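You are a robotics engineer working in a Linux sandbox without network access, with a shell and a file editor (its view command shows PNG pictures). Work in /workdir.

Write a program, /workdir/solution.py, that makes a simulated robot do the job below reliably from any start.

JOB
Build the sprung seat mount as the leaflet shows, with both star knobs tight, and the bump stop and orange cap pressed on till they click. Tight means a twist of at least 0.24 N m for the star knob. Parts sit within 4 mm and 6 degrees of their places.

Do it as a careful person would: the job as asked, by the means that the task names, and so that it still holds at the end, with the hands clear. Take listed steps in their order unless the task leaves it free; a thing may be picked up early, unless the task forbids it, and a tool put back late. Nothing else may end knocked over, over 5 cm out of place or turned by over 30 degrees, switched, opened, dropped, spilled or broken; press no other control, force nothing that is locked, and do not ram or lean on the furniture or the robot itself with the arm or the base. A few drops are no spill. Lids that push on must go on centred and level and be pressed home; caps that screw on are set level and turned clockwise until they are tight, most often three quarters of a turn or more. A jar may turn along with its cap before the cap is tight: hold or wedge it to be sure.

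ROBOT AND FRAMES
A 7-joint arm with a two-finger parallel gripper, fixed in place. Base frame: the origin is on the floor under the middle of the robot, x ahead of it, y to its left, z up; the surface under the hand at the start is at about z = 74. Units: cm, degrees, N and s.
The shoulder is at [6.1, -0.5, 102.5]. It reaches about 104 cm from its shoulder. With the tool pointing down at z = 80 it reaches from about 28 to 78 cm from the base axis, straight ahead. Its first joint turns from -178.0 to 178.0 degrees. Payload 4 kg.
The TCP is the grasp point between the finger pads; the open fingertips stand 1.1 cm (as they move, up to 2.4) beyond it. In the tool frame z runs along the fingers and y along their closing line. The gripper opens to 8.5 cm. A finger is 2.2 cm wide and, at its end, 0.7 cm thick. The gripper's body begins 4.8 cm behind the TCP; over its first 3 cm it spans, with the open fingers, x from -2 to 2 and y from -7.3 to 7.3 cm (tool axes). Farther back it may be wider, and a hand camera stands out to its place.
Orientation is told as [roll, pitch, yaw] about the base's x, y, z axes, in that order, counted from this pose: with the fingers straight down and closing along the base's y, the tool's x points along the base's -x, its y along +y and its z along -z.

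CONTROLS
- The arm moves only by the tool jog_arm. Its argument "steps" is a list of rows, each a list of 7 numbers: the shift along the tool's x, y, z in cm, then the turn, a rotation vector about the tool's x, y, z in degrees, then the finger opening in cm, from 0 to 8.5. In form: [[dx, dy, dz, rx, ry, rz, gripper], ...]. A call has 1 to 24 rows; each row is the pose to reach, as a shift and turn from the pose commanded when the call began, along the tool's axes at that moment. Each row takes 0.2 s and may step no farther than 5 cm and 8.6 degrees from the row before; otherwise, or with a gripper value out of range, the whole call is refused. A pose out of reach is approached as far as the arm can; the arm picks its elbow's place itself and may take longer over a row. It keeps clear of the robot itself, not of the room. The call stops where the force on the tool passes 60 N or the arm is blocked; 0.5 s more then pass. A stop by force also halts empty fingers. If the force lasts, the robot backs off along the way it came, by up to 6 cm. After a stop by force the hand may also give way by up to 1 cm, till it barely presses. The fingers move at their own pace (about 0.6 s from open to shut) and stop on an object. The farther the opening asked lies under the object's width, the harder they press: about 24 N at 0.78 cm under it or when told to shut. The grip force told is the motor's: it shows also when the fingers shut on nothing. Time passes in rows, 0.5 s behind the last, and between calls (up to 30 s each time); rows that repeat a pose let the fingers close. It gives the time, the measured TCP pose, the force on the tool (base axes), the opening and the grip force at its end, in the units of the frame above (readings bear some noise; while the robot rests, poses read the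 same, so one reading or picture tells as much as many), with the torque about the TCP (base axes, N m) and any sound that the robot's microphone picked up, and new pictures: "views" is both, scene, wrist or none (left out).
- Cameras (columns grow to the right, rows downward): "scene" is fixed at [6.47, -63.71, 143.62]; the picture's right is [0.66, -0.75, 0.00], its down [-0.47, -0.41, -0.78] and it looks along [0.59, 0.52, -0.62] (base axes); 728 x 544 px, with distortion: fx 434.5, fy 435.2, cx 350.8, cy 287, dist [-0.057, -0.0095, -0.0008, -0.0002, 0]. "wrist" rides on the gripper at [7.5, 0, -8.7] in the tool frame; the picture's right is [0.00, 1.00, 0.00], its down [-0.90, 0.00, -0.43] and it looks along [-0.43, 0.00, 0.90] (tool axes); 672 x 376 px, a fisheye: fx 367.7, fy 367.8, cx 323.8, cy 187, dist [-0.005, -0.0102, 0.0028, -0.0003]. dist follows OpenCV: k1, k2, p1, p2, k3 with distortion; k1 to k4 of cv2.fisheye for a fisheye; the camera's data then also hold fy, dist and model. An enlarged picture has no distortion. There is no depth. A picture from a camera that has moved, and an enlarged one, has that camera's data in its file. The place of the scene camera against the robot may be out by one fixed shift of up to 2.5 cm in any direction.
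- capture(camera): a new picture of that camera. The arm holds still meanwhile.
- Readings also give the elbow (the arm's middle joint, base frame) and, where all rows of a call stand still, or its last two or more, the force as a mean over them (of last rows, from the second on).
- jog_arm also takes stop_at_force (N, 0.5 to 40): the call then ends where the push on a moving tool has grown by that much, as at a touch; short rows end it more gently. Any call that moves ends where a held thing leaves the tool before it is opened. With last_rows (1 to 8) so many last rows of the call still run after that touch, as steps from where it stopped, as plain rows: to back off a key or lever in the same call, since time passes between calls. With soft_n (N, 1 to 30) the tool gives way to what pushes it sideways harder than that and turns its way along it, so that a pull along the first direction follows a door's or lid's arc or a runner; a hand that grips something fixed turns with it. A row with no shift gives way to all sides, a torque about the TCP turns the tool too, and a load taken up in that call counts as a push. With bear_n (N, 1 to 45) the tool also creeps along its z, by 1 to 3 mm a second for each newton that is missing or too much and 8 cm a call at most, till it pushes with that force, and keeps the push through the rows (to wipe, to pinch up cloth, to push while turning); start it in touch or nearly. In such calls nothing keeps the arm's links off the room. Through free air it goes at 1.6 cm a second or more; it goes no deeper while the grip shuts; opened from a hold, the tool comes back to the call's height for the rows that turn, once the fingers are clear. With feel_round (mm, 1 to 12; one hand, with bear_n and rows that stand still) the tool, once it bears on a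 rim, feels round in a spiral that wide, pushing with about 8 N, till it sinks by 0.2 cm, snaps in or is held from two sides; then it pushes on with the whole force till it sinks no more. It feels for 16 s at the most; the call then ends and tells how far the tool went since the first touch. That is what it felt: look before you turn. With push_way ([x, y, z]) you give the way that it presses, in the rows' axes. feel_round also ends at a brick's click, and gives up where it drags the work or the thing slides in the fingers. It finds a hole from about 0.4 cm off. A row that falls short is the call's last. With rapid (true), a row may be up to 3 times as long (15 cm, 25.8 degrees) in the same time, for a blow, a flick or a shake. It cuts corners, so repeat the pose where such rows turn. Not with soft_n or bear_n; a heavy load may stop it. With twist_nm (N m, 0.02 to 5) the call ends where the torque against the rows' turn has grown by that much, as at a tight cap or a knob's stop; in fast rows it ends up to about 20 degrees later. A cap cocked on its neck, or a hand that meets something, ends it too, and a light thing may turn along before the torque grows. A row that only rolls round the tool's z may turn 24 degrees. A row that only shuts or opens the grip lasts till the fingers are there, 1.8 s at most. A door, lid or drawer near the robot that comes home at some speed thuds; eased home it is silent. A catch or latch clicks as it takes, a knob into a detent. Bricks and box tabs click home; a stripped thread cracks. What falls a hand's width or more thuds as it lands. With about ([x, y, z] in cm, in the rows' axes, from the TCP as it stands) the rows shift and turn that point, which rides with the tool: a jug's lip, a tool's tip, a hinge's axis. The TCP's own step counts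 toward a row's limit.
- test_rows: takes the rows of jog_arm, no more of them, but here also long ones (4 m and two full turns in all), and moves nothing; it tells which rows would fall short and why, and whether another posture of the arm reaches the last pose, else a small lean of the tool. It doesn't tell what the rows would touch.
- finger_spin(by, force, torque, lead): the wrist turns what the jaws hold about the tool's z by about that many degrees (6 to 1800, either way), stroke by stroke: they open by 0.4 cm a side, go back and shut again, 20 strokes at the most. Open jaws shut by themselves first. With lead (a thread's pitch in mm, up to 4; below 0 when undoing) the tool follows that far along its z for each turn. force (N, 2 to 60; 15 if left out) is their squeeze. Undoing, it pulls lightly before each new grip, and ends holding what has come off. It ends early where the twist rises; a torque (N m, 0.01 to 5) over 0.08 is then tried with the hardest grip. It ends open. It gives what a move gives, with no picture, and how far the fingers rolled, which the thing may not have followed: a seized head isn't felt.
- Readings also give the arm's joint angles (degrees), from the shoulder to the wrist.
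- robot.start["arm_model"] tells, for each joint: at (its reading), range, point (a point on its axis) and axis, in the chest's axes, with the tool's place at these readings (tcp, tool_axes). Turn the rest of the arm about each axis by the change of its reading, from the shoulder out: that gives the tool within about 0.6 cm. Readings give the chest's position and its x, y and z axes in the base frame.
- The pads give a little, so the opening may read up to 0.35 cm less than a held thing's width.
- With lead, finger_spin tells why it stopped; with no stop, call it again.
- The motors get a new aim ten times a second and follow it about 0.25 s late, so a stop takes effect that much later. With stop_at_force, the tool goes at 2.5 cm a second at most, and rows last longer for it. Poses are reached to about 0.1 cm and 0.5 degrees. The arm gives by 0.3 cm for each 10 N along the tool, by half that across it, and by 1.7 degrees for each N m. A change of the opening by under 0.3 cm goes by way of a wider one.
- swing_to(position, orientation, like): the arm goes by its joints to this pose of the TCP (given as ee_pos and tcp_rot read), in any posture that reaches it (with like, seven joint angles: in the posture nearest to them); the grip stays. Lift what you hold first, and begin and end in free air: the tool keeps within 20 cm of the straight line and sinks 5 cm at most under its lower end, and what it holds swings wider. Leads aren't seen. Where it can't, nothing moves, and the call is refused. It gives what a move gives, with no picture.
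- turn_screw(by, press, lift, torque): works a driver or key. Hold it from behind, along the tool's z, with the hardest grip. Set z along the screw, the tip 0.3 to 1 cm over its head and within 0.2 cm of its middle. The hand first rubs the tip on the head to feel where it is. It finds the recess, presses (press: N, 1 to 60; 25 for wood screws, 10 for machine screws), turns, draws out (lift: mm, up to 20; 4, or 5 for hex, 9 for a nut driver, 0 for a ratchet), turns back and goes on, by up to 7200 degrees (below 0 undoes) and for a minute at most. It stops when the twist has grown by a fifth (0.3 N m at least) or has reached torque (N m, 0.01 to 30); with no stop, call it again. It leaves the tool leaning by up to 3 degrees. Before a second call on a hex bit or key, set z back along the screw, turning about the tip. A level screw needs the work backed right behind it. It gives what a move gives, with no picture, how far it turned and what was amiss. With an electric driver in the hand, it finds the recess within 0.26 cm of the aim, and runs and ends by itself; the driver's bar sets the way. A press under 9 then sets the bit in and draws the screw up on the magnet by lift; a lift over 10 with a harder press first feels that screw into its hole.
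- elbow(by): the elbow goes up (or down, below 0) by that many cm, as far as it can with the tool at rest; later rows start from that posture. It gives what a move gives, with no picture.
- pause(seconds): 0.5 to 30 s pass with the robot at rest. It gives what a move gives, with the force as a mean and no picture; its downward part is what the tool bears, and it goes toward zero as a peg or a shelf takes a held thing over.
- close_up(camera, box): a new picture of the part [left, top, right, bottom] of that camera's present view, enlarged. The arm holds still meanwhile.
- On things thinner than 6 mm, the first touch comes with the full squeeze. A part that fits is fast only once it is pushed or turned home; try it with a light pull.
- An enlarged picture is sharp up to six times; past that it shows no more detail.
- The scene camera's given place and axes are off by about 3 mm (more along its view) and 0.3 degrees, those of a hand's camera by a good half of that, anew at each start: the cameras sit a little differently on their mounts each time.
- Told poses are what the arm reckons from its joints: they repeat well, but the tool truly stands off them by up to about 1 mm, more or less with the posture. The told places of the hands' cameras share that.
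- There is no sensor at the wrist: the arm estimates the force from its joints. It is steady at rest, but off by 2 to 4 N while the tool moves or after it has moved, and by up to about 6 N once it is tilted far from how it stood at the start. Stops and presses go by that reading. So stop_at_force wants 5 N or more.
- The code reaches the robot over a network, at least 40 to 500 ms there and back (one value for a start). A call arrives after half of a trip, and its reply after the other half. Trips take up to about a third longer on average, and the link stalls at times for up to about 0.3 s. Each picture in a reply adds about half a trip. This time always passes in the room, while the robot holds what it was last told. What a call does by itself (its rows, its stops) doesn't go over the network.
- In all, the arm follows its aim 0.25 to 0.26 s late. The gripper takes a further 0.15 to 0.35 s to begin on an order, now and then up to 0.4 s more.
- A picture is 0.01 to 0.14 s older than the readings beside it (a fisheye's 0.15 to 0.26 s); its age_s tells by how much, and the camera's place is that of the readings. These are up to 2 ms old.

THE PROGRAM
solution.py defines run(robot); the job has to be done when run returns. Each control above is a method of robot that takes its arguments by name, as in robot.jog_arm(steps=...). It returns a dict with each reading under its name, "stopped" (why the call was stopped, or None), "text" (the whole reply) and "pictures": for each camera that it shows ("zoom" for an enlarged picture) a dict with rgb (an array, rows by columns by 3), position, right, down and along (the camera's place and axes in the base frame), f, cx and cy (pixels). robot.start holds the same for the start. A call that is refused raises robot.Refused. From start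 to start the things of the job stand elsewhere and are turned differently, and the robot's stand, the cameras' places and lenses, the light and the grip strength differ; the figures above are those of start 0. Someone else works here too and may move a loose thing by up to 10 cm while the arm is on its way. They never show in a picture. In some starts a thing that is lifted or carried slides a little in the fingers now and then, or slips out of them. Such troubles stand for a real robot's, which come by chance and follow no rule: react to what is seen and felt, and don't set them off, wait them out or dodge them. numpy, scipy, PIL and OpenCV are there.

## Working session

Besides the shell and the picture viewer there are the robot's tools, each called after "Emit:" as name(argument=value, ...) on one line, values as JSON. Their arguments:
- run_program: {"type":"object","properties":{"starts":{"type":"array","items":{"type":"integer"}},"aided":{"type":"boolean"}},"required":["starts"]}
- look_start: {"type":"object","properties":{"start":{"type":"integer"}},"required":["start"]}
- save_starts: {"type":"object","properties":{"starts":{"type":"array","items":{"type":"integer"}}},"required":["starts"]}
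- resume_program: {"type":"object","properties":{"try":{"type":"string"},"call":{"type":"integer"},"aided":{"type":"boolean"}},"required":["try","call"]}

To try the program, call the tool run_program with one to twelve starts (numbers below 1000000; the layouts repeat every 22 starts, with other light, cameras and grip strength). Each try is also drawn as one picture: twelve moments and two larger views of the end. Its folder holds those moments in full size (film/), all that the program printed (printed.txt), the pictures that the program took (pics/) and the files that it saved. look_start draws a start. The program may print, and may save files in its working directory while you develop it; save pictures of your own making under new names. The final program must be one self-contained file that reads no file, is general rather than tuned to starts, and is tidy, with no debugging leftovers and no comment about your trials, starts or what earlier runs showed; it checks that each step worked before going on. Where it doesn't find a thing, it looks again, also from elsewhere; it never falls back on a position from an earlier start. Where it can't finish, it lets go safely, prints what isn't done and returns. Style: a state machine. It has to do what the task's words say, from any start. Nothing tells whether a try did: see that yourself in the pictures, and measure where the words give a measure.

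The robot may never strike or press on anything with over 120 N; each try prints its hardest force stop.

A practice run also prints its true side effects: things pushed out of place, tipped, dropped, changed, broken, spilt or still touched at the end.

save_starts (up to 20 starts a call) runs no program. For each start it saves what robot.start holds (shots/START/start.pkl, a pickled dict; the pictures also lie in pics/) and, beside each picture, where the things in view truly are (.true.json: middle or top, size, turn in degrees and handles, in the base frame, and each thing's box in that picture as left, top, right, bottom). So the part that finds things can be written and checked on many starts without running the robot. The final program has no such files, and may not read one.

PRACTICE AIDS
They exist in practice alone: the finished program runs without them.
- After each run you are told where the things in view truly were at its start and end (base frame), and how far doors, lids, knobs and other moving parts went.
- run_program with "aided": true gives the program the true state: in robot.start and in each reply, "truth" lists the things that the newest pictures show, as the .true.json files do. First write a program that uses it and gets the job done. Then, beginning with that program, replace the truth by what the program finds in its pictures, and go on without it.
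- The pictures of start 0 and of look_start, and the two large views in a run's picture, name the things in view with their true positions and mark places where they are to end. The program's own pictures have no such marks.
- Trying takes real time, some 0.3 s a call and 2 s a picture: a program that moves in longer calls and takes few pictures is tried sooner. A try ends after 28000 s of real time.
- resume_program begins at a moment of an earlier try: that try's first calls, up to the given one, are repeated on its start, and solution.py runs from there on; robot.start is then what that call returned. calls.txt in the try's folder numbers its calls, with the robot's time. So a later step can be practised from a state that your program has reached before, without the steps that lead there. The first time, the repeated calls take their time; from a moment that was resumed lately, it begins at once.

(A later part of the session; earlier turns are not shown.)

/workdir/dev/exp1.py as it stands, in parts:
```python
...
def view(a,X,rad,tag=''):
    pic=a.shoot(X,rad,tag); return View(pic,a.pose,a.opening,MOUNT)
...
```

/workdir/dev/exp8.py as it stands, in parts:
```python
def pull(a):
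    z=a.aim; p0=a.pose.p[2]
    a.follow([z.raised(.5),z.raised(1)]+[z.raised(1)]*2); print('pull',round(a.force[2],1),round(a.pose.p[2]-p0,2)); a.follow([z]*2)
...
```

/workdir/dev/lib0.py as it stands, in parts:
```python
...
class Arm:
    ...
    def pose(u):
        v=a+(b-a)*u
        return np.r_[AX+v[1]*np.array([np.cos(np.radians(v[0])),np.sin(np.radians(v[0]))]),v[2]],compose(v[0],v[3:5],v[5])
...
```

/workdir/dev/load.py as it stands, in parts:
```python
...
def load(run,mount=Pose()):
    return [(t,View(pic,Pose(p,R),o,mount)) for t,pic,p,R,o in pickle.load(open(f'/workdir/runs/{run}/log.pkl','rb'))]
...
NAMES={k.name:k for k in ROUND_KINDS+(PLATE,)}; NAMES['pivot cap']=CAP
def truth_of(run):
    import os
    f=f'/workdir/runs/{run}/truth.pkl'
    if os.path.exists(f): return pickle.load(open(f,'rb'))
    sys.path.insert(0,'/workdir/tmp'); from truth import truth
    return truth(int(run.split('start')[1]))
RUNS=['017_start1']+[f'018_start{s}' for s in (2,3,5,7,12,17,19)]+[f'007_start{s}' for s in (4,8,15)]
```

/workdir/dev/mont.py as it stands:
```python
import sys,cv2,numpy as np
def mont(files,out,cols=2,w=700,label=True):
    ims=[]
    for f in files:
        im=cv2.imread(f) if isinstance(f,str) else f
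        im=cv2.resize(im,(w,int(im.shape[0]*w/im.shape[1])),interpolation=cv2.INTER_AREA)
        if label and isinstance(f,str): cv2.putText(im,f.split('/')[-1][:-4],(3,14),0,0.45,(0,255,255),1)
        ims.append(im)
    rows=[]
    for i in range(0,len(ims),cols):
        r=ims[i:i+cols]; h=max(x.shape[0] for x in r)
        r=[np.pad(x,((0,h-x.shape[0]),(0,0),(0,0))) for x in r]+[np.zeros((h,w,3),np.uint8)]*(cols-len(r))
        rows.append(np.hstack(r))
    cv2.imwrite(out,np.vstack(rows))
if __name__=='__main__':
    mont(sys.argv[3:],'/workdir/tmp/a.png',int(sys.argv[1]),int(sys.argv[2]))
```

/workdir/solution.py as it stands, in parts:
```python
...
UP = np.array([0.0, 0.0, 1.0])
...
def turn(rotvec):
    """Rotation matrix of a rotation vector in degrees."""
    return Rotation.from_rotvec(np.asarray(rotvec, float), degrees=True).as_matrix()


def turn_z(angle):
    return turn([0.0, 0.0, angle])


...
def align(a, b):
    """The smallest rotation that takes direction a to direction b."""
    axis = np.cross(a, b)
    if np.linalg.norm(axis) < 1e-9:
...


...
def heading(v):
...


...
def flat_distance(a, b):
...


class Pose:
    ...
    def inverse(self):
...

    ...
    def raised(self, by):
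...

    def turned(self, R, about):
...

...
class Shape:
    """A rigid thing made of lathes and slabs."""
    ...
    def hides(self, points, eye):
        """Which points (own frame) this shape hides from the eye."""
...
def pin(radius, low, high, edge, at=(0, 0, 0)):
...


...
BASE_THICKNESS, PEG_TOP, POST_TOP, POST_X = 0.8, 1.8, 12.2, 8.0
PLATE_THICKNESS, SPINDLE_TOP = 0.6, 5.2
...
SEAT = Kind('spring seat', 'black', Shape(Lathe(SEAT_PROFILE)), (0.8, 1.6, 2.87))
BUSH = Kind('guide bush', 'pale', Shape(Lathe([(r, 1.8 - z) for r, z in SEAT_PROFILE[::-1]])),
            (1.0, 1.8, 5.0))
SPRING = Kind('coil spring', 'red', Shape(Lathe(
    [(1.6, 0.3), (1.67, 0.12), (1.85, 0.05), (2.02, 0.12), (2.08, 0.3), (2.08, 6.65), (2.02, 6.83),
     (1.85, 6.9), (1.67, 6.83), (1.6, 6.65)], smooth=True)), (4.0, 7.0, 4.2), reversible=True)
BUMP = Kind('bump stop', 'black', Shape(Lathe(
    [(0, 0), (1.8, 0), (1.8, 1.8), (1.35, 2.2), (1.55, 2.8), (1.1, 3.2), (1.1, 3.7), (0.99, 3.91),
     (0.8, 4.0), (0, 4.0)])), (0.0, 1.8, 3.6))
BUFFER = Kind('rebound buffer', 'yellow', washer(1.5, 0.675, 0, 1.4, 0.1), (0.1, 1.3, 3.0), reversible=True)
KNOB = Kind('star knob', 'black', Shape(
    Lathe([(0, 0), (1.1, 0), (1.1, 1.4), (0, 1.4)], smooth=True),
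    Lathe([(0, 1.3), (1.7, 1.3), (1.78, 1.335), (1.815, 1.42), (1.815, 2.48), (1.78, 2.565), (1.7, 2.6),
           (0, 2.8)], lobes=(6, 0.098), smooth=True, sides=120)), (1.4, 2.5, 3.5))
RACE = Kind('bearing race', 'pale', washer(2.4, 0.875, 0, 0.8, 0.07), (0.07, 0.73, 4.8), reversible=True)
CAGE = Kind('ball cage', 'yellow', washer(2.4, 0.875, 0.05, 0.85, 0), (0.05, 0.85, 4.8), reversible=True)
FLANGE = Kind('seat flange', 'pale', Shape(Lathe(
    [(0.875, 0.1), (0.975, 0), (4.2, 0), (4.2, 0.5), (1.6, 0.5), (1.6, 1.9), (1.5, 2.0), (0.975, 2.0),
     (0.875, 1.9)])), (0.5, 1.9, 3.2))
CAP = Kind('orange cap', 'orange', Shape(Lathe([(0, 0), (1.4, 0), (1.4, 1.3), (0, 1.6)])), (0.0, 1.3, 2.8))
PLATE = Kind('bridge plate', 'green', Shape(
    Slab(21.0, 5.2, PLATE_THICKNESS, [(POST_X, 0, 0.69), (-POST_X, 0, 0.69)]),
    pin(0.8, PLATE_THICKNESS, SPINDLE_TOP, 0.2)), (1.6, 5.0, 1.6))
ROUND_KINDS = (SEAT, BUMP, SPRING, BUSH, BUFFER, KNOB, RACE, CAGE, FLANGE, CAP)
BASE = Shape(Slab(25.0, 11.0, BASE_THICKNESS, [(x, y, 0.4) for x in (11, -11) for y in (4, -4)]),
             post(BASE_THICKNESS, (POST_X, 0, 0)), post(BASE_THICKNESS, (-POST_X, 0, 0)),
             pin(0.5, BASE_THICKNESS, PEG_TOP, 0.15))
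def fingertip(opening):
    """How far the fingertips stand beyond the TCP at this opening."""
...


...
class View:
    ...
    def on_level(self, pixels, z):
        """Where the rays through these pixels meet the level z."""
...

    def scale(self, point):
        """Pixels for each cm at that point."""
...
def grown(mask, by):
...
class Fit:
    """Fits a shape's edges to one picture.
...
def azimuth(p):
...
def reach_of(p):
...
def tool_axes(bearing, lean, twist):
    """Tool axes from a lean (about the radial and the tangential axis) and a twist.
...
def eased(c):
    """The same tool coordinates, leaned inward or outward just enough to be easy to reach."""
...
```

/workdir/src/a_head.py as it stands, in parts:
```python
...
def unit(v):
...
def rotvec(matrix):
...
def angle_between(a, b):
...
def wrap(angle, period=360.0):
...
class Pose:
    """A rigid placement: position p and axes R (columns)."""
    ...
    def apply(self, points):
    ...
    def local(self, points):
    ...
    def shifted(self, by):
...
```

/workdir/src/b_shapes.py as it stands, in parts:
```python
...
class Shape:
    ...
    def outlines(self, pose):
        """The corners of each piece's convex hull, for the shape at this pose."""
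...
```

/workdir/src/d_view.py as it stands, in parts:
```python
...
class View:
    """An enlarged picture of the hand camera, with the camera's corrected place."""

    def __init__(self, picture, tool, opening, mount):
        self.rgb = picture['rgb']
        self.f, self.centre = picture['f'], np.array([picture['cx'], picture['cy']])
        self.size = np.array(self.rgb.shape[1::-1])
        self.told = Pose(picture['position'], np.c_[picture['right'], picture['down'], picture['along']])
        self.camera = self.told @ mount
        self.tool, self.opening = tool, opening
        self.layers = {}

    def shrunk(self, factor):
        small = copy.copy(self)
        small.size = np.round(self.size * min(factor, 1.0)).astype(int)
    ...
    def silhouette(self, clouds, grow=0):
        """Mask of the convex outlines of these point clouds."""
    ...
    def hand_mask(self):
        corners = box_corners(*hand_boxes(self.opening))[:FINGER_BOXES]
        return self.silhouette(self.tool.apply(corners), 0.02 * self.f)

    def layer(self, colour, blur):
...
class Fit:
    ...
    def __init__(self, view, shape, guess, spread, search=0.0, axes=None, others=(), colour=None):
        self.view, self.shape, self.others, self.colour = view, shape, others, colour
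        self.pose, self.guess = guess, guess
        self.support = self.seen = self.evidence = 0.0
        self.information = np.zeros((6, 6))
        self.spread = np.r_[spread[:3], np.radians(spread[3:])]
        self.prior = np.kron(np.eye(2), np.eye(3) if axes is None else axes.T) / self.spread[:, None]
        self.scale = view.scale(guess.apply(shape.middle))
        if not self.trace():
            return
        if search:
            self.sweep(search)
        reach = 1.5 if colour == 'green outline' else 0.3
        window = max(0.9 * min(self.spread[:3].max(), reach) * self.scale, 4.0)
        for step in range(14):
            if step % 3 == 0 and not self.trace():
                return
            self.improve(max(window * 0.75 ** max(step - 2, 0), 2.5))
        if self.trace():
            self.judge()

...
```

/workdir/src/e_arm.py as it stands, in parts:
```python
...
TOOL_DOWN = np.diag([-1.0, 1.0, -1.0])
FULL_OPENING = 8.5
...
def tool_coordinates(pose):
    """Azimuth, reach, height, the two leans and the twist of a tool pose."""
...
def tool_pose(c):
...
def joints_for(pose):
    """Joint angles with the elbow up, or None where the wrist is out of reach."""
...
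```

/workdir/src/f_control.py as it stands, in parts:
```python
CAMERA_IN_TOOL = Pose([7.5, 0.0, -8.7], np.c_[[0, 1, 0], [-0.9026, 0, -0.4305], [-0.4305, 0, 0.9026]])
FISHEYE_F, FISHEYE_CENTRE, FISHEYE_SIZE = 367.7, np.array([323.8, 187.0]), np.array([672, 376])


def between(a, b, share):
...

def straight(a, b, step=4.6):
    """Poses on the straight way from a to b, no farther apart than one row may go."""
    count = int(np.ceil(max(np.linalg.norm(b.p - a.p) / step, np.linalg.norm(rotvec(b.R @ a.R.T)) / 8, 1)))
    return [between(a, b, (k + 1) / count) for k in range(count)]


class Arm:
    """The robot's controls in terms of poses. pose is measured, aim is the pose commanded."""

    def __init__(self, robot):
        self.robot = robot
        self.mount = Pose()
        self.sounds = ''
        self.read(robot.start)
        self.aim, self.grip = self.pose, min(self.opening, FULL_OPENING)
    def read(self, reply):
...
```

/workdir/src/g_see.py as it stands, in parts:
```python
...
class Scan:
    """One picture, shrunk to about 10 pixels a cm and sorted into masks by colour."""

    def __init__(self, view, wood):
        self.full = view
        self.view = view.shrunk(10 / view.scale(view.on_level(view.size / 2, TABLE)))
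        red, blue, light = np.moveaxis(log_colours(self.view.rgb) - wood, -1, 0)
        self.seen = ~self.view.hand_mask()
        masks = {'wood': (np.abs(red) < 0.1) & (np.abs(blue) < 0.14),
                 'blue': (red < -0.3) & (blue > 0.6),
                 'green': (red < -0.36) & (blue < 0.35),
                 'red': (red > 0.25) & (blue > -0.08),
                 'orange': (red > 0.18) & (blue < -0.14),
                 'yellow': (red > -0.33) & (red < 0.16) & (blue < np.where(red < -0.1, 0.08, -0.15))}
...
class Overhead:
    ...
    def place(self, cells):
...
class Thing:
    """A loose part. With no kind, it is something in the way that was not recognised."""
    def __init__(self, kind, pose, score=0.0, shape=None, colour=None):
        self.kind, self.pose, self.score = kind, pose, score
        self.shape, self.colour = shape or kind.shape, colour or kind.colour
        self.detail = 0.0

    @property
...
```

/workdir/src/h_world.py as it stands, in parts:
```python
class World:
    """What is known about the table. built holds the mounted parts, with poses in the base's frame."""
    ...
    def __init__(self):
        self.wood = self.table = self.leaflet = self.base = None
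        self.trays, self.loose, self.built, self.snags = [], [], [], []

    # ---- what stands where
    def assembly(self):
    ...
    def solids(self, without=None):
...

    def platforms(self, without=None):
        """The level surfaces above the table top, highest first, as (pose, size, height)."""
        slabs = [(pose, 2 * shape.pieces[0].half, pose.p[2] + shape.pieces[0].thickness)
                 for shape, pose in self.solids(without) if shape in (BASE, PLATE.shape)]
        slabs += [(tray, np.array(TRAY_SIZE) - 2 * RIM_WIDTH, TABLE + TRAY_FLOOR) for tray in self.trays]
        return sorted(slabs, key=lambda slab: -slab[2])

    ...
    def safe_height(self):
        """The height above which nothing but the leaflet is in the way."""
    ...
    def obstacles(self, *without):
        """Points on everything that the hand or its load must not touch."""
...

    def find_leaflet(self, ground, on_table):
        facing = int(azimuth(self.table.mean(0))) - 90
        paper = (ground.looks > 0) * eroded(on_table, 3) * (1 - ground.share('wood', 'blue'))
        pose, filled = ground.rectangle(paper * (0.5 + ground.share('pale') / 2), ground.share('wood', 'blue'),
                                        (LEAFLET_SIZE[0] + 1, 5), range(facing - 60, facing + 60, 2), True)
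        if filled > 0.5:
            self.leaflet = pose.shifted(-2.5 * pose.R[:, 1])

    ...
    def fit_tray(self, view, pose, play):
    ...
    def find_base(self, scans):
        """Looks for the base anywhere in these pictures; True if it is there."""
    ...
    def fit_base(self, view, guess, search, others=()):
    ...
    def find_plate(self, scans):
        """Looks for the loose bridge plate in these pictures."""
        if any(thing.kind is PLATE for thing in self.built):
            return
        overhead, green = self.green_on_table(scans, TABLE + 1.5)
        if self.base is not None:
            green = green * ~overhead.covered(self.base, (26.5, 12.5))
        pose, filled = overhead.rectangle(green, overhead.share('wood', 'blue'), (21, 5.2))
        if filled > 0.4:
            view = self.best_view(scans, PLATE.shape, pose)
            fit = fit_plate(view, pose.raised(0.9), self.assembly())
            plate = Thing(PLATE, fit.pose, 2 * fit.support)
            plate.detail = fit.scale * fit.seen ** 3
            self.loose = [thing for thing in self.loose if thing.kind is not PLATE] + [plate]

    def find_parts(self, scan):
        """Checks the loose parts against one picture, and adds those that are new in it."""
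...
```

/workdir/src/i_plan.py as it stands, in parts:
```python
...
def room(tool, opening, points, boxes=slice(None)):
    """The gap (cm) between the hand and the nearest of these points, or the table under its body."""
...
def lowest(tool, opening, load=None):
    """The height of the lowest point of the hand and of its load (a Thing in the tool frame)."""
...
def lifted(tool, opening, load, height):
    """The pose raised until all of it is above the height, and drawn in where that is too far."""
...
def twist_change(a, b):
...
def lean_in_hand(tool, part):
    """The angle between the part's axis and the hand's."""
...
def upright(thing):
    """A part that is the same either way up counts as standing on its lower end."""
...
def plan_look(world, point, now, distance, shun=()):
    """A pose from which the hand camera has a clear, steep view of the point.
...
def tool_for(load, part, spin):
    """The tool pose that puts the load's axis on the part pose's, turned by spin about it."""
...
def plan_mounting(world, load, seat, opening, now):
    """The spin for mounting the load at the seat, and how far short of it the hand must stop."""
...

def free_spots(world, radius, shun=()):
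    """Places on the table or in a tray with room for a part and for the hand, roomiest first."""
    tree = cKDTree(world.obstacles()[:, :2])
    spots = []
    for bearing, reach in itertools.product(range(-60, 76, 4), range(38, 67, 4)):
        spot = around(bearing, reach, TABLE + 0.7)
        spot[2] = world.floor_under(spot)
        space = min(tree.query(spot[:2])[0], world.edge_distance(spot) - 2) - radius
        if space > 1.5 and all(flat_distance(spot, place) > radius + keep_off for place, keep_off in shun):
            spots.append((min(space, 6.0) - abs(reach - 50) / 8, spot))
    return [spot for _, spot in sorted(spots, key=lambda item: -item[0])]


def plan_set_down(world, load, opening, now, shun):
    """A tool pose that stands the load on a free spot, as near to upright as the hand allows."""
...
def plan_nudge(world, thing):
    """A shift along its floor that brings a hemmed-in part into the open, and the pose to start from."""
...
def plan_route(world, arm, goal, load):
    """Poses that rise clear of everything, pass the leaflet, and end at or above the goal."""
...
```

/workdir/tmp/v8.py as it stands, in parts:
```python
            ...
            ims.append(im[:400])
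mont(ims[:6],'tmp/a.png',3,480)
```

```bash
cd /workdir; python - <<'E'
import pickle,numpy as np,glob
for s in range(20):
    d=pickle.load(open(f'shots/{s}/start.pkl','rb'))
    print(s,d['chest position'],np.round(d['ee_pos']),d['tcp_rot'],np.round(d['joint angles']).astype(int), d['opening'])
exec(open('dev/load.py').read())
for t,v in load('018_start7')[5:]: print(v.size,v.f)
for t,v in load('011_start0')[:4]: print(v.size,v.f)
print(truth_of('018_start7'))
E
```

```text
0 [-0.01, -0.01, 102.45] [ 49.  24. 109.] [0.0, 0.0, 0.0] [ 12  28 -30  66  13  89 141] 8.5
1 [0.01, 0.01, 102.48] [ 22.  40. 101.] [0.1, 0.0, 0.0] [ 64  19  -6  90   2  70 110] 8.52
2 [0.02, -0.02, 102.49] [ 46.  29. 104.] [0.1, 0.0, 0.0] [ 29  26 -11  73   5  81 141] 8.51
3 [0.0, -0.01, 102.47] [ 43.  -3. 105.] [0.0, -0.1, 0.0] [118 -43  78  97  42  93 138] 8.53
4 [0.01, -0.01, 102.5] [23. 40. 98.] [0.1, -0.1, 0.1] [ 62  20  -6  94   3  66 111] 8.53
5 [0.01, 0.01, 102.49] [ 45. -29. 107.] [0.0, 0.0, 0.0] [ -21   25   26   72  -11   85 -134] 8.51
6 [0.01, -0.01, 102.48] [ 42.  19. 104.] [0.0, 0.0, 0.0] [  0  18 -37  90  11  76 141] 8.52
7 [0.01, 0.0, 102.46] [ 48.   8. 100.] [0.0, 0.0, 0.0] [-24  27 -52  91  22  73 149] 8.53
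8 [-0.0, 0.01, 102.48] [ 12.  36. 109.] [0.1, 0.2, -0.3] [80  7 -1 92  0 82 99] 8.51
9 [0.01, -0.0, 102.48] [  3.  46. 104.] [0.1, 0.1, 0.0] [93 21 -1 82  0 77 86] 8.51
10 [-0.0, 0.01, 102.49] [  9.  37. 109.] [0.0, 0.0, 0.0] [85  8  0 91  0 82 95] 8.52
11 [0.01, 0.01, 102.48] [ 19.  41. 108.] [0.0, -0.1, 0.1] [ 72  16   0  81   0  82 107] 8.52
12 [-0.01, 0.02, 102.49] [ 45.   8. 106.] [0.0, 0.0, 0.0] [-32  24 -66  87  22  83 146] 8.52
13 [-0.01, -0.01, 102.49] [ 39.  33. 100.] [0.0, 0.0, 0.0] [ 40  24  -8  85   3  71 132] 8.53
14 [-0.01, -0.02, 102.46] [  8.  45. 105.] [0.0, 0.0, 0.1] [86 20 -1 82  0 78 92] 8.53
15 [0.01, 0.0, 102.47] [ 41.  14. 102.] [0.1, 0.0, -0.1] [-18  17 -51  99  14  71 144] 8.51
16 [0.01, -0.01, 102.47] [ 49.  24. 106.] [0.0, 0.0, 0.0] [ 13  28 -28  70  12  85 141] 8.53
17 [0.0, -0.01, 102.47] [ 54.   2. 101.] [-0.1, -0.1, 0.0] [-27  35 -53  79  28  79 154] 8.5
18 [-0.01, -0.02, 102.5] [ 47.   3. 104.] [0.0, 0.0, 0.1] [-37  26 -62  89  23  79 153] 8.52
19 [0.02, -0.01, 102.48] [ 45.  31. 103.] [0.0, 0.0, 0.0] [ 34  26  -6  74   3  79 140] 8.53
[672 672] 363.2
[672 672] 704.8
[672 672] 700.2
[672 672] 659.1
[672 672] 1656.5
[672 672] 1227.9
[672 672] 1642.1
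[672 672] 1173.3
[{'name': 'mount base', 'centre': [57.2, 33.9, 80.1], 'size': [25.0, 11.0, 12.2], 'yaw': -42.0, 'tilt': 0, 'foot_top_z': [74.0, 86.2]}, {'name': 'spring seat', 'centre': [31.2, 39.3, 75.3], 'size': [5.0, 5.0, 1.8], 'yaw': -42.0, 'tilt': 0, 'foot_top_z': [74.4, 76.2]}, {'name': 'coil spring', 'centre': [59.9, 69.9, 77.5], 'size': [4.2, 4.2, 7.0], 'yaw': 91.0, 'tilt': 0, 'foot_top_z': [74.0, 81.0]}, {'name': 'guide bush', 'centre': [36.4, 58.7, 75.3], 'size': [5.0, 5.0, 1.8], 'yaw': 25.0, 'tilt': 0, 'foot_top_z': [74.4, 76.2]}, {'name': 'rebound buffer', 'centre': [95.2, 4.8, 74.7], 'size': [3.0, 3.0, 1.4], 'yaw': -162.0, 'tilt': 0, 'foot_top_z': [74.0, 75.4]}, {'name': 'spring seat', 'centre': [33.7, 49.5, 75.3], 'size': [5.0, 5.0, 1.8], 'yaw': 0.0, 'tilt': 0, 'foot_top_z': [74.4, 76.2]}, {'name': 'coil spring', 'centre': [14.9, 58.6, 77.5], 'size': [4.2, 4.2, 7.0], 'yaw': -31.0, 'tilt': 0, 'foot_top_z': [74.0, 81.0]}, {'name': 'guide bush', 'centre': [48.2, 53.9, 75.3], 'size': [5.0, 5.0, 1.8], 'yaw': -70.0, 'tilt': 0, 'foot_top_z': [74.4, 76.2]}, {'name': 'rebound buffer', 'centre': [68.2, 37.2, 74.7], 'size': [3.0, 3.0, 1.4], 'yaw': -105.0, 'tilt': 0, 'foot_top_z': [74.0, 75.4]}, {'name': 'bridge plate', 'centre': [44.2, 23.5, 78.0], 'size': [21.0, 5.2, 5.2], 'yaw': -43.0, 'tilt': 0, 'foot_top_z': [75.4, 80.6]}, {'name': 'bearing race', 'centre': [64.9, 15.4, 74.8], 'size': [4.8, 4.8, 0.8], 'yaw': -46.0, 'tilt': 0, 'foot_top_z': [74.4, 75.2]}, {'name': 'ball cage', 'centre': [68.2, 2.1, 74.8], 'size': [4.8, 4.8, 0.9], 'yaw': 37.0, 'tilt': 0, 'foot_top_z': [74.4, 75.3]}, {'name': 'seat flange', 'centre': [81.0, 18.9, 75.4], 'size': [8.4, 8.4, 2.0], 'yaw': 92.0, 'tilt': 0, 'foot_top_z': [74.4, 76.4]}, {'name': 'star knob', 'centre': [55.5, 14.2, 75.4], 'size':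 [3.4, 3.9, 2.8], 'yaw': 54.0, 'tilt': 0, 'foot_top_z': [74.0, 76.8]}, {'name': 'star knob', 'centre': [62.9, -2.7, 75.4], 'size': [3.4, 3.9, 2.8], 'yaw': 26.0, 'tilt': 0, 'foot_top_z': [74.0, 76.8]}, {'name': 'bump stop', 'centre': [61.3, 43.7, 76.0], 'size': [3.6, 3.6, 4.0], 'yaw': -34.0, 'tilt': 0, 'foot_top_z': [74.0, 78.0]}]
```

```bash
cd /workdir; python - <<'E'
import re
s=open('src/f_control.py').read()
head=s[:s.index('class Arm:')]
head=head.replace('''def straight(a, b, step=4.6):''','''def apart(a, b):
    return np.linalg.norm(b.p - a.p) > 0.02 or np.linalg.norm(rotvec(b.R @ a.R.T)) > 0.1


def straight(a, b, step=4.6):''')
body='''class Lost(Exception):
    """The part has left the fingers."""


class Blocked(Exception):
    """A move through what should be free air was stopped."""


class Arm:
    """The robot's controls in terms of poses.

    pose is measured and aim is commanded. load is the Thing in the fingers, in the tool frame.
    mount corrects the hand camera's told place.
    """

    def __init__(self, robot):
        self.robot = robot
        self.mount, self.load, self.sounds = Pose(), None, ''
        self.read(robot.start)
        self.aim, self.grip = self.pose, min(self.opening, FULL_OPENING)

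    def read(self, reply):
        self.reply = reply
        axes = Rotation.from_euler('xyz', reply['tcp_rot'], degrees=True).as_matrix() @ TOOL_DOWN
        self.pose = Pose(reply['ee_pos'], axes)
        self.joints = np.array(reply['joint angles'])
        self.opening, self.squeeze = reply['opening'], reply['grasp_force']
        self.force = np.array(reply.get('mean force', reply['contact_force']))
        self.stopped = reply['stopped']
        self.sounds += str(reply.get('heard', ''))

    def call(self, control, **arguments):
        """Runs a control that decides by itself where the tool ends."""
        self.read(getattr(self.robot, control)(**arguments))
        self.aim = self.pose

    @property
    def part(self):
        """The pose of the load."""
        return self.pose @ self.load.pose

    # ---- moving

    def follow(self, poses, free=False, **options):
        """Runs through the poses; False if the call was stopped. free: nothing is to be touched."""
        for first in range(0, len(poses), 24):
            start, stretch = self.aim, poses[first:first + 24]
            rows = [[*start.local(q.p), *rotvec(start.R.T @ q.R), self.grip] for q in stretch]
            self.read(self.robot.jog_arm(steps=np.array(rows).tolist(), **options))
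            self.track(start, stretch[-1], free, 'bear_n' in options)
            self.check_load()
            if self.stopped and free:
                raise Blocked(self.stopped)
            if self.stopped:
                return False
        return True

    def track(self, start, end, free, bearing):
        """Works out the pose that the robot now holds as its aim."""
        self.aim, way = end, end.p - start.p
        if self.stopped or bearing:
            along = end.axis if bearing else unit(way)
            self.aim = end.shifted(along * (along @ (self.pose.p - end.p)))
        astray = np.linalg.norm(self.pose.p - self.aim.p) > (0.5 if free else 2.5)
        if astray or angle_between(self.pose.R[:, 0], self.aim.R[:, 0]) > 4 or (free and self.stopped):
            self.aim = self.pose
        elif free:
            self.aim = between(self.aim, self.pose, min(1.0, 0.3 + np.linalg.norm(way) / 40))

    def check_load(self):
        if self.load is not None and (self.squeeze < 4 or self.opening < self.grip + 0.12):
            self.read(self.robot.pause(seconds=0.6))
            if self.squeeze < 4 or self.opening < self.grip + 0.12:
                self.load, self.aim = None, self.pose
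                raise Lost()

    def line(self, goal, hold=0, step=4.6, **options):
        return self.follow(straight(self.aim, goal, step) + [goal] * hold, **options)

    def feel_to(self, goal, step=4.6, force=10):
        """Goes there slowly; False if it touched something on the way."""
        return self.line(goal, step=step, stop_at_force=force)

    def settle(self, goal):
        """Goes there, and makes up for what the arm falls short by."""
        self.line(goal, hold=1, free=True)
        for _ in range(2):
            error = goal.p - self.pose.p
            if not 0.04 < np.linalg.norm(error) < 0.6:
                break
            self.follow([self.aim.shifted(0.9 * error)] * 2)

    def set_grip(self, opening):
        self.grip = float(np.clip(opening, 0.0, FULL_OPENING))
        self.follow([self.aim])

    def let_go(self, opening):
        self.load = None
        self.set_grip(opening)

    def arcs(self, stops):
        """Poses on a way by these stops, round the first joint, that does not wind the wrist up."""
        marks = [tool_coordinates(stop) for stop in stops]
        twist = marks[0][5] = self.joints[6] + wrap(marks[0][5] - self.joints[6])
        for stop, mark in zip(stops[1:], marks[1:]):
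            if np.allclose(stop.R, stops[0].R) and abs(twist) > 170:
                mark[5] = twist
        way = []
        for a, b in zip(marks, marks[1:]):
            count = len(straight(tool_pose(a), tool_pose(b)))
            while True:
                poses = [tool_pose(a + (b - a) * k / count) for k in range(count + 1)]
                if all(len(straight(p, q)) == 1 for p, q in zip(poses, poses[1:])):
                    break
                count += 1 + count // 12
            way += poses[1:]
        return way

    def swing(self, goal):
        """Goes there by the joints, into the posture with the elbow up."""
        orientation = Rotation.from_matrix(goal.R @ TOOL_DOWN).as_euler('xyz', degrees=True)
        self.call('swing_to', position=goal.p.tolist(), orientation=orientation.tolist(),
                  like=joints_for(goal).tolist())
        self.check_load()

    # ---- looking

    def picture(self, box=WIDE):
        reply = self.robot.close_up(camera='wrist', box=[int(round(edge)) for edge in box])
        carried = [] if self.load is None else [(self.load.shape, self.part)]
        return View(reply['pictures']['zoom'], self.pose, self.opening, self.mount, carried)

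    def look_at(self, points, margin=1.0):
        """An enlarged picture that takes in these points, with a margin in cm."""
        q = (self.pose @ CAMERA_IN_TOOL).local(points)
        off_axis = np.arctan2(np.hypot(q[:, 0], q[:, 1]), q[:, 2])
        pixels = FISHEYE_CENTRE + FISHEYE_F * off_axis[:, None] * unit(q[:, :2])
        spare = FISHEYE_F * margin / np.linalg.norm(q, axis=1).mean()
        low, high = pixels.min(0), pixels.max(0)
        middle = np.clip((low + high) / 2, 40, FISHEYE_SIZE - 40)
        half = np.clip((high - low).max() / 2 + spare, 56, 280)
        half = np.minimum(half, np.minimum(middle, FISHEYE_SIZE - middle))
        return self.picture([*(middle - half), *(middle + half)])
'''
head=head.replace("np.array([672, 376])\n","np.array([672, 376])\nWIDE = (74, 0, 574, 376)\n")
open('src/f_control.py','w').write(head+body)

s=open('src/d_view.py').read()
s=s.replace('''    """An enlarged picture of the hand camera, with the camera's corrected place."""

    def __init__(self, picture, tool, opening, mount):''','''    """An enlarged picture of the hand camera, with the camera's corrected place.

    carried: the (shape, pose) of what the fingers hold, if anything, in a list.
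    """

    def __init__(self, picture, tool, opening, mount, carried=()):''')
s=s.replace("        self.tool, self.opening = tool, opening\n","        self.tool, self.opening, self.carried = tool, opening, carried\n")
s=s.replace("        return self.silhouette(self.tool.apply(corners), 0.02 * self.f)\n","""        load = [outline for shape, pose in self.carried for outline in shape.outlines(pose)]
        return self.silhouette([*self.tool.apply(corners), *load], 0.02 * self.f)
""")
s=s.replace("        self.view, self.shape, self.others, self.colour = view, shape, others, colour\n","""        self.view, self.shape, self.colour = view, shape, colour
        self.others = [*others, *(pair for pair in view.carried if pair[0] is not shape)]
""")
open('src/d_view.py','w').write(s)
exec(open('dev/load.py').read())
L=load('018_start7')
mont([v.rgb[:,:,::-1] for t,v in L[:9]],'tmp/a.png',3,500)
E
```

```text
(no output)
```

View /workdir/tmp/a.png

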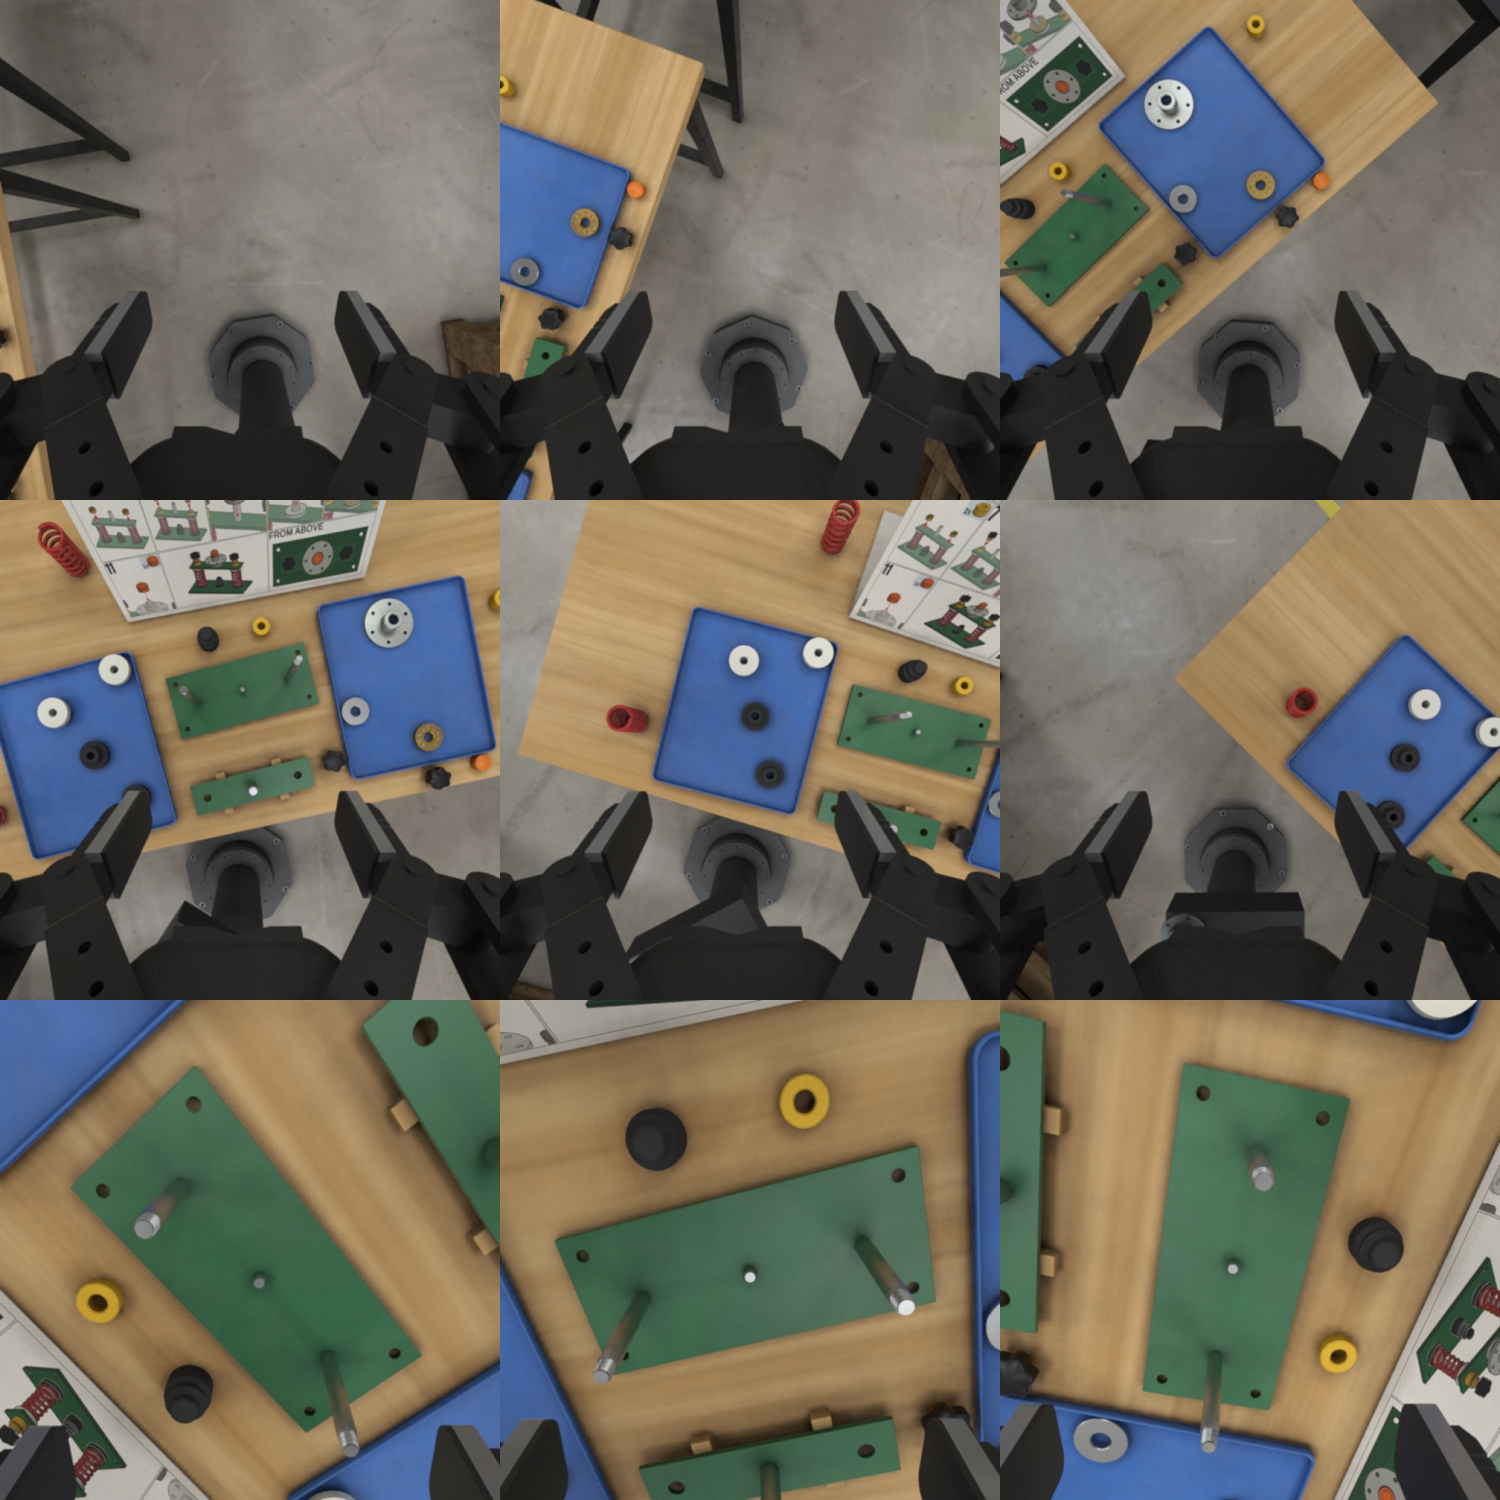

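```bash
cd /workdir; cat > src/j_measure.py <<'E'


# ----------------------------------------------------------------------------- measuring

def calibrate(fits, base):
    """The hand camera's true place against its told one, from fits of the base in several views."""
    roots = [np.linalg.cholesky(fit.information + np.eye(6)).T for fit in fits]

    def poses(x):
        return Pose(x[:3], turn(x[3:6])), Pose(base.p + x[6:9], turn([x[9], x[10], x[11]]) @ base.R)

    def errors(x):
        mount, true = poses(x)
        rows = [x / [0.12, 0.12, 0.12, 0.18, 0.18, 0.18, 2, 2, 0.06, 0.06, 0.06, 2]]
        for fit, root in zip(fits, roots):
            shown = fit.view.camera @ (fit.view.told @ mount).inverse() @ true
            away = np.r_[shown.apply(BASE.middle) - fit.pose.apply(BASE.middle),
                         np.radians(rotvec(shown.R @ fit.pose.R.T))]
            rows.append(root @ away)
        return np.concatenate(rows)

    return poses(least_squares(errors, np.zeros(12)).x)


def centred_in_hand(kind, part):
    """The part's pose in the tool frame once the pads have squared it up between them."""
    squared = part.turned(align(part.axis, part.axis * [1, 0, 1]), part.apply(UP * np.mean(kind.band[:2])))
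    return squared.shifted([0, -squared.p[1], 0])


def fit_load(view, load, others):
    """The fit of the part in the fingers, which may have slid or swivelled there."""
    tool, kind = view.tool, load.kind
    guess = tool @ load.pose
    closing = tool.R[:, 1]
    axes = np.c_[unit(np.cross(closing, guess.axis)), closing, guess.axis]
    pivot = guess.apply(UP * np.mean(kind.band[:2]))

    def attempt(swivel, search):
        rough = Fit(view, load.shape, guess.turned(turn(closing * swivel), pivot), [0.3, 0.06, 0.3, 1, 5, 8],
                    search, axes, others, kind.colour)
        return rough

    best = attempt(0, 0.0)
    if best.support < 0.8:
        fits = [attempt(swivel, search) for swivel in (0, -10, 10, -22, 22, -40, 40) for search in (0.6, 1.5)]
        best = max([best] + fits, key=lambda fit: fit.evidence)
    return best


def fit_on_pin(view, kind, place, others):
    """The fit of a part that is threaded on at its place, or hangs above it."""
    spins = (0, 20, 40) if kind is KNOB else (0,)
    play = 0.25 if kind is SPRING else 0.08
    fits = [Fit(view, kind.shape, Pose(place.p + UP * rise, place.R @ turn_z(spin)),
                [play, play, 0.25, 1.5, 1.5, 1 if kind is PLATE else 15], 0.0, None, others, kind.colour)
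            for rise in (0.0, 0.4, 0.8, 1.3, 1.9) for spin in spins]
    return max(fits, key=lambda fit: fit.evidence)


def colour_share(view, wood, kind, pose, others):
    """How much of the part's visible skin has the part's colour in the picture."""
    scan, eye = Scan(view, wood, 30), view.camera.p
    points = pose.apply(kind.shape.points)
    for shape, at in [(kind.shape, pose), *others]:
        points = points[~shape.hides(at.local(points), at.local(eye))]
    points = points[scan.at(scan.seen, points)]
    mask = scan.masks[kind.colour] | (kind.colour == 'pale' and scan.masks['black'])
    return float(scan.at(grown(mask, 2), points).mean()) if len(points) else 0.0
E
python - <<'E'
s=open('/workdir/src/g_see.py').read()
s=s.replace('''    """One picture, shrunk to about 10 pixels a cm and sorted into masks by colour."""

    def __init__(self, view, wood):
        self.full = view
        self.view = view.shrunk(10 / view.scale(view.on_level(view.size / 2, TABLE)))''','''    """One picture, shrunk to so many pixels a cm and sorted into masks by colour."""

    def __init__(self, view, wood, scale=10):
        self.full = view
        self.view = view.shrunk(scale / view.scale(view.on_level(view.size / 2, TABLE)))''')
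open('/workdir/src/g_see.py','w').write(s)
s=open('/workdir/src/h_world.py').read()
s=s.replace('''    def find_leaflet(self''','''    def update(self, view):
        """Checks the trays and the loose parts against one picture."""
        scan = Scan(view, self.wood)
        self.trays = [self.fit_tray(view, tray, 0.3) for tray in self.trays]
        self.check_plate(scan)
        self.find_parts(scan)

    def check_plate(self, scan):
        plate = next((thing for thing in self.loose if thing.kind is PLATE), None)
        if plate is not None:
            top = plate.pose.apply([[x, y, PLATE_THICKNESS] for x in range(-10, 11) for y in (-1.8, 1.8)])
            seen = scan.at(scan.seen, top)
            if seen.mean() > 0.8 and scan.at(scan.masks['green'], top)[seen].mean() < 0.6:
                self.loose.remove(plate)
            elif seen.mean() < 0.9 or scan.full.scale(plate.pose.p) < 1.2 * plate.detail:
                return
        self.find_plate([scan])

    def find_leaflet(self''')
s=s.replace("self.trays, self.loose, self.built, self.snags = [], [], [], []","self.trays, self.loose, self.built, self.snags = [], [], [], []\n        self.plate_in_hand = False")
s=s.replace("        if any(thing.kind is PLATE for thing in self.built):\n            return","        if self.plate_in_hand or any(thing.kind is PLATE for thing in self.built):\n            return")
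s=s.replace("\n        self.plate_in_hand = False","").replace("if self.plate_in_hand or any(thing.kind is PLATE for thing in self.built):","if any(shape is PLATE.shape for shape, _ in [*self.assembly(), *scans[0].full.carried]):")
open('/workdir/src/h_world.py','w').write(s)
E
cat > src/k_job.py <<'E'


# ----------------------------------------------------------------------------- the job

class Step:
    """One part of the leaflet: its pin (x along the base), and the heights of its place and the pin's top."""

    def __init__(self, kind, x, z, mouth):
        self.kind, self.x, self.z, self.mouth = kind, x, z, mouth
        self.tries = 0


def leaflet_steps():
    def on_posts(kind, z):
        return [Step(kind, x, z, POST_TOP) for x in (POST_X, -POST_X)]

    plate_z = 9.4
    on_spindle = [Step(kind, 0.0, z, plate_z + SPINDLE_TOP)
                  for kind, z in ((RACE, 10.0), (CAGE, 10.8), (FLANGE, 11.7), (CAP, 13.6))]
    return (on_posts(SEAT, 0.8) + [Step(BUMP, 0.0, 0.8, PEG_TOP)] + on_posts(SPRING, 1.6) + on_posts(BUSH, 7.6)
            + [Step(PLATE, 0.0, plate_z, POST_TOP)] + on_posts(BUFFER, 10.0) + on_posts(KNOB, 11.4) + on_spindle)


class Job:
    """The state machine. Each state is a method that returns the next state, or None at the end."""
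    MOST_TRIES = 14
    CLOSE_DETAIL = 11.0
    TIGHT = 0.6

    def __init__(self, robot):
        self.robot, self.arm, self.world = robot, Arm(robot), World()
        self.steps = leaflet_steps()
        self.thing = self.grasp = self.plate_start = self.last_seen = None
        self.spin = self.short = 0.0
        self.surveys = self.mishaps = 0
        self.calibrated = False
        self.eyes, self.searches = [], None

    def run(self):
        state = self.survey
        while state is not None:
            try:
                state = state()
            except Lost:
                print(f'The {self.thing.kind.name} slipped out of the fingers.')
                state = self.after_loss
            except (Blocked, self.robot.Refused) as reason:
                print(f'A move failed: {reason}')
                self.mishaps += 1
                state = self.get_free if self.mishaps < 25 else self.give_up

    # ---- shared moves and looks

    @property
    def step(self):
        return self.steps[0]

    def place(self, z):
        """The pose at height z on the pin of the present step."""
        return self.world.base @ Pose([self.step.x, 0.0, z])

    def height(self):
        """How high the underside of the load is above the table."""
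        return self.world.base.local(self.arm.part.p)[2]

    def above(self, tool):
        return lifted(tool, max(self.arm.grip, self.arm.opening), self.arm.load, self.world.safe_height())

    def rise(self):
        self.arm.line(self.above(self.arm.aim), free=True)

    def travel(self, goal):
        """Goes to the goal, or to above it where it is low."""
        arm = self.arm
        way = plan_route(self.world, arm, goal, arm.load)
        end = self.above(goal)
        arm.follow(way + straight(way[-1] if way else arm.aim, end) + [end], free=True)

    def reset_posture(self, bearing):
        """Brings the elbow up and unwinds the wrist, high above the table."""
        arm = self.arm
        c = tool_coordinates(arm.aim)
        arm.follow(arm.arcs([arm.aim, tool_pose([np.clip(c[0], -30, 55), 50, 108, 0, 0, c[5]])]), free=True)
        for goal in (bearing, 0, 30):
            try:
                return arm.swing(tool_pose([goal, 53, 110, 0, 0, -90]))
            except self.robot.Refused:
                continue

    def look(self, point, distance=25.0):
        """Takes a wide picture of the point from a place not yet tried, and takes in what it shows."""
        self.travel(plan_look(self.world, point, self.arm.aim, distance, self.eyes))
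        view = self.arm.picture()
        self.eyes.append(view.camera.p)
        self.check_base(view)
        self.world.update(view)
        return view

    def check_base(self, view):
        """Follows the base if this picture shows it. False if it shows the base nowhere."""
        world = self.world
        fit = world.fit_base(view, world.base, 0.0)
        if fit.seen < 0.45:
            return False
        if fit.support < 0.7:
            fit = max(fit, world.fit_base(view, world.base, 1.5), key=lambda fit: fit.evidence)
        if fit.support > 0.55:
            world.base = fit.pose
            return True
        return world.find_base([Scan(view, world.wood)])

    def find_base_again(self):
        self.eyes = []
        for _ in range(3):
            self.travel(plan_look(self.world, self.world.base.p, self.arm.aim, 40.0, self.eyes))
            view = self.arm.picture()
            self.eyes.append(view.camera.p)
            if self.check_base(view):
                return True
        return False

    def measure_load(self, *points):
        """Measures how the part sits in the fingers; gives the picture, or None if it does not show it."""
        arm = self.arm
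        view = arm.look_at(np.vstack([arm.part.apply(arm.load.shape.points), *points]), 1.0)
        fit = fit_load(view, arm.load, [])
        if fit.support < 0.5:
            return None
        arm.load.pose = arm.pose.inverse() @ fit.pose
        view.carried = [(arm.load.shape, fit.pose)]
        return view

    def press(self, force):
        """Pushes down bit by bit, up to this force. True once something clicks."""
        arm = self.arm
        for _ in range(16):
            if 'snap' in arm.sounds or 'click' in arm.sounds or arm.force[2] > force:
                break
            arm.line(arm.aim.raised(-0.2), hold=2)
        return 'snap' in arm.sounds or 'click' in arm.sounds

    def ease_off(self):
        """Takes the push off the tool."""
        self.arm.line(self.arm.aim.raised(max(0.0, self.arm.pose.p[2] - self.arm.aim.p[2])), hold=1)

    def feel_round(self, force):
        arm = self.arm
        arm.follow([arm.aim] * 2, bear_n=force, feel_round=5, push_way=(-UP @ arm.aim.R).tolist())
        arm.aim = arm.pose

    # ---- states: finding

    def survey(self):
        """Looks the whole table over."""
        arm, world = self.arm, self.world
        reach, z, twist, first = ((53, 110, -90, -60), (58, 104, 0, -66), (44, 108, 90, -46))[self.surveys % 3]
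        self.surveys += 1
        arm.set_grip(FULL_OPENING)
        self.rise()
        self.reset_posture(-30)
        views = []
        for bearing in range(first, 90, 28):
            pose = tool_pose(eased(np.array([bearing, reach, z, 0, -24 * (twist == 0), twist], float)))
            try:
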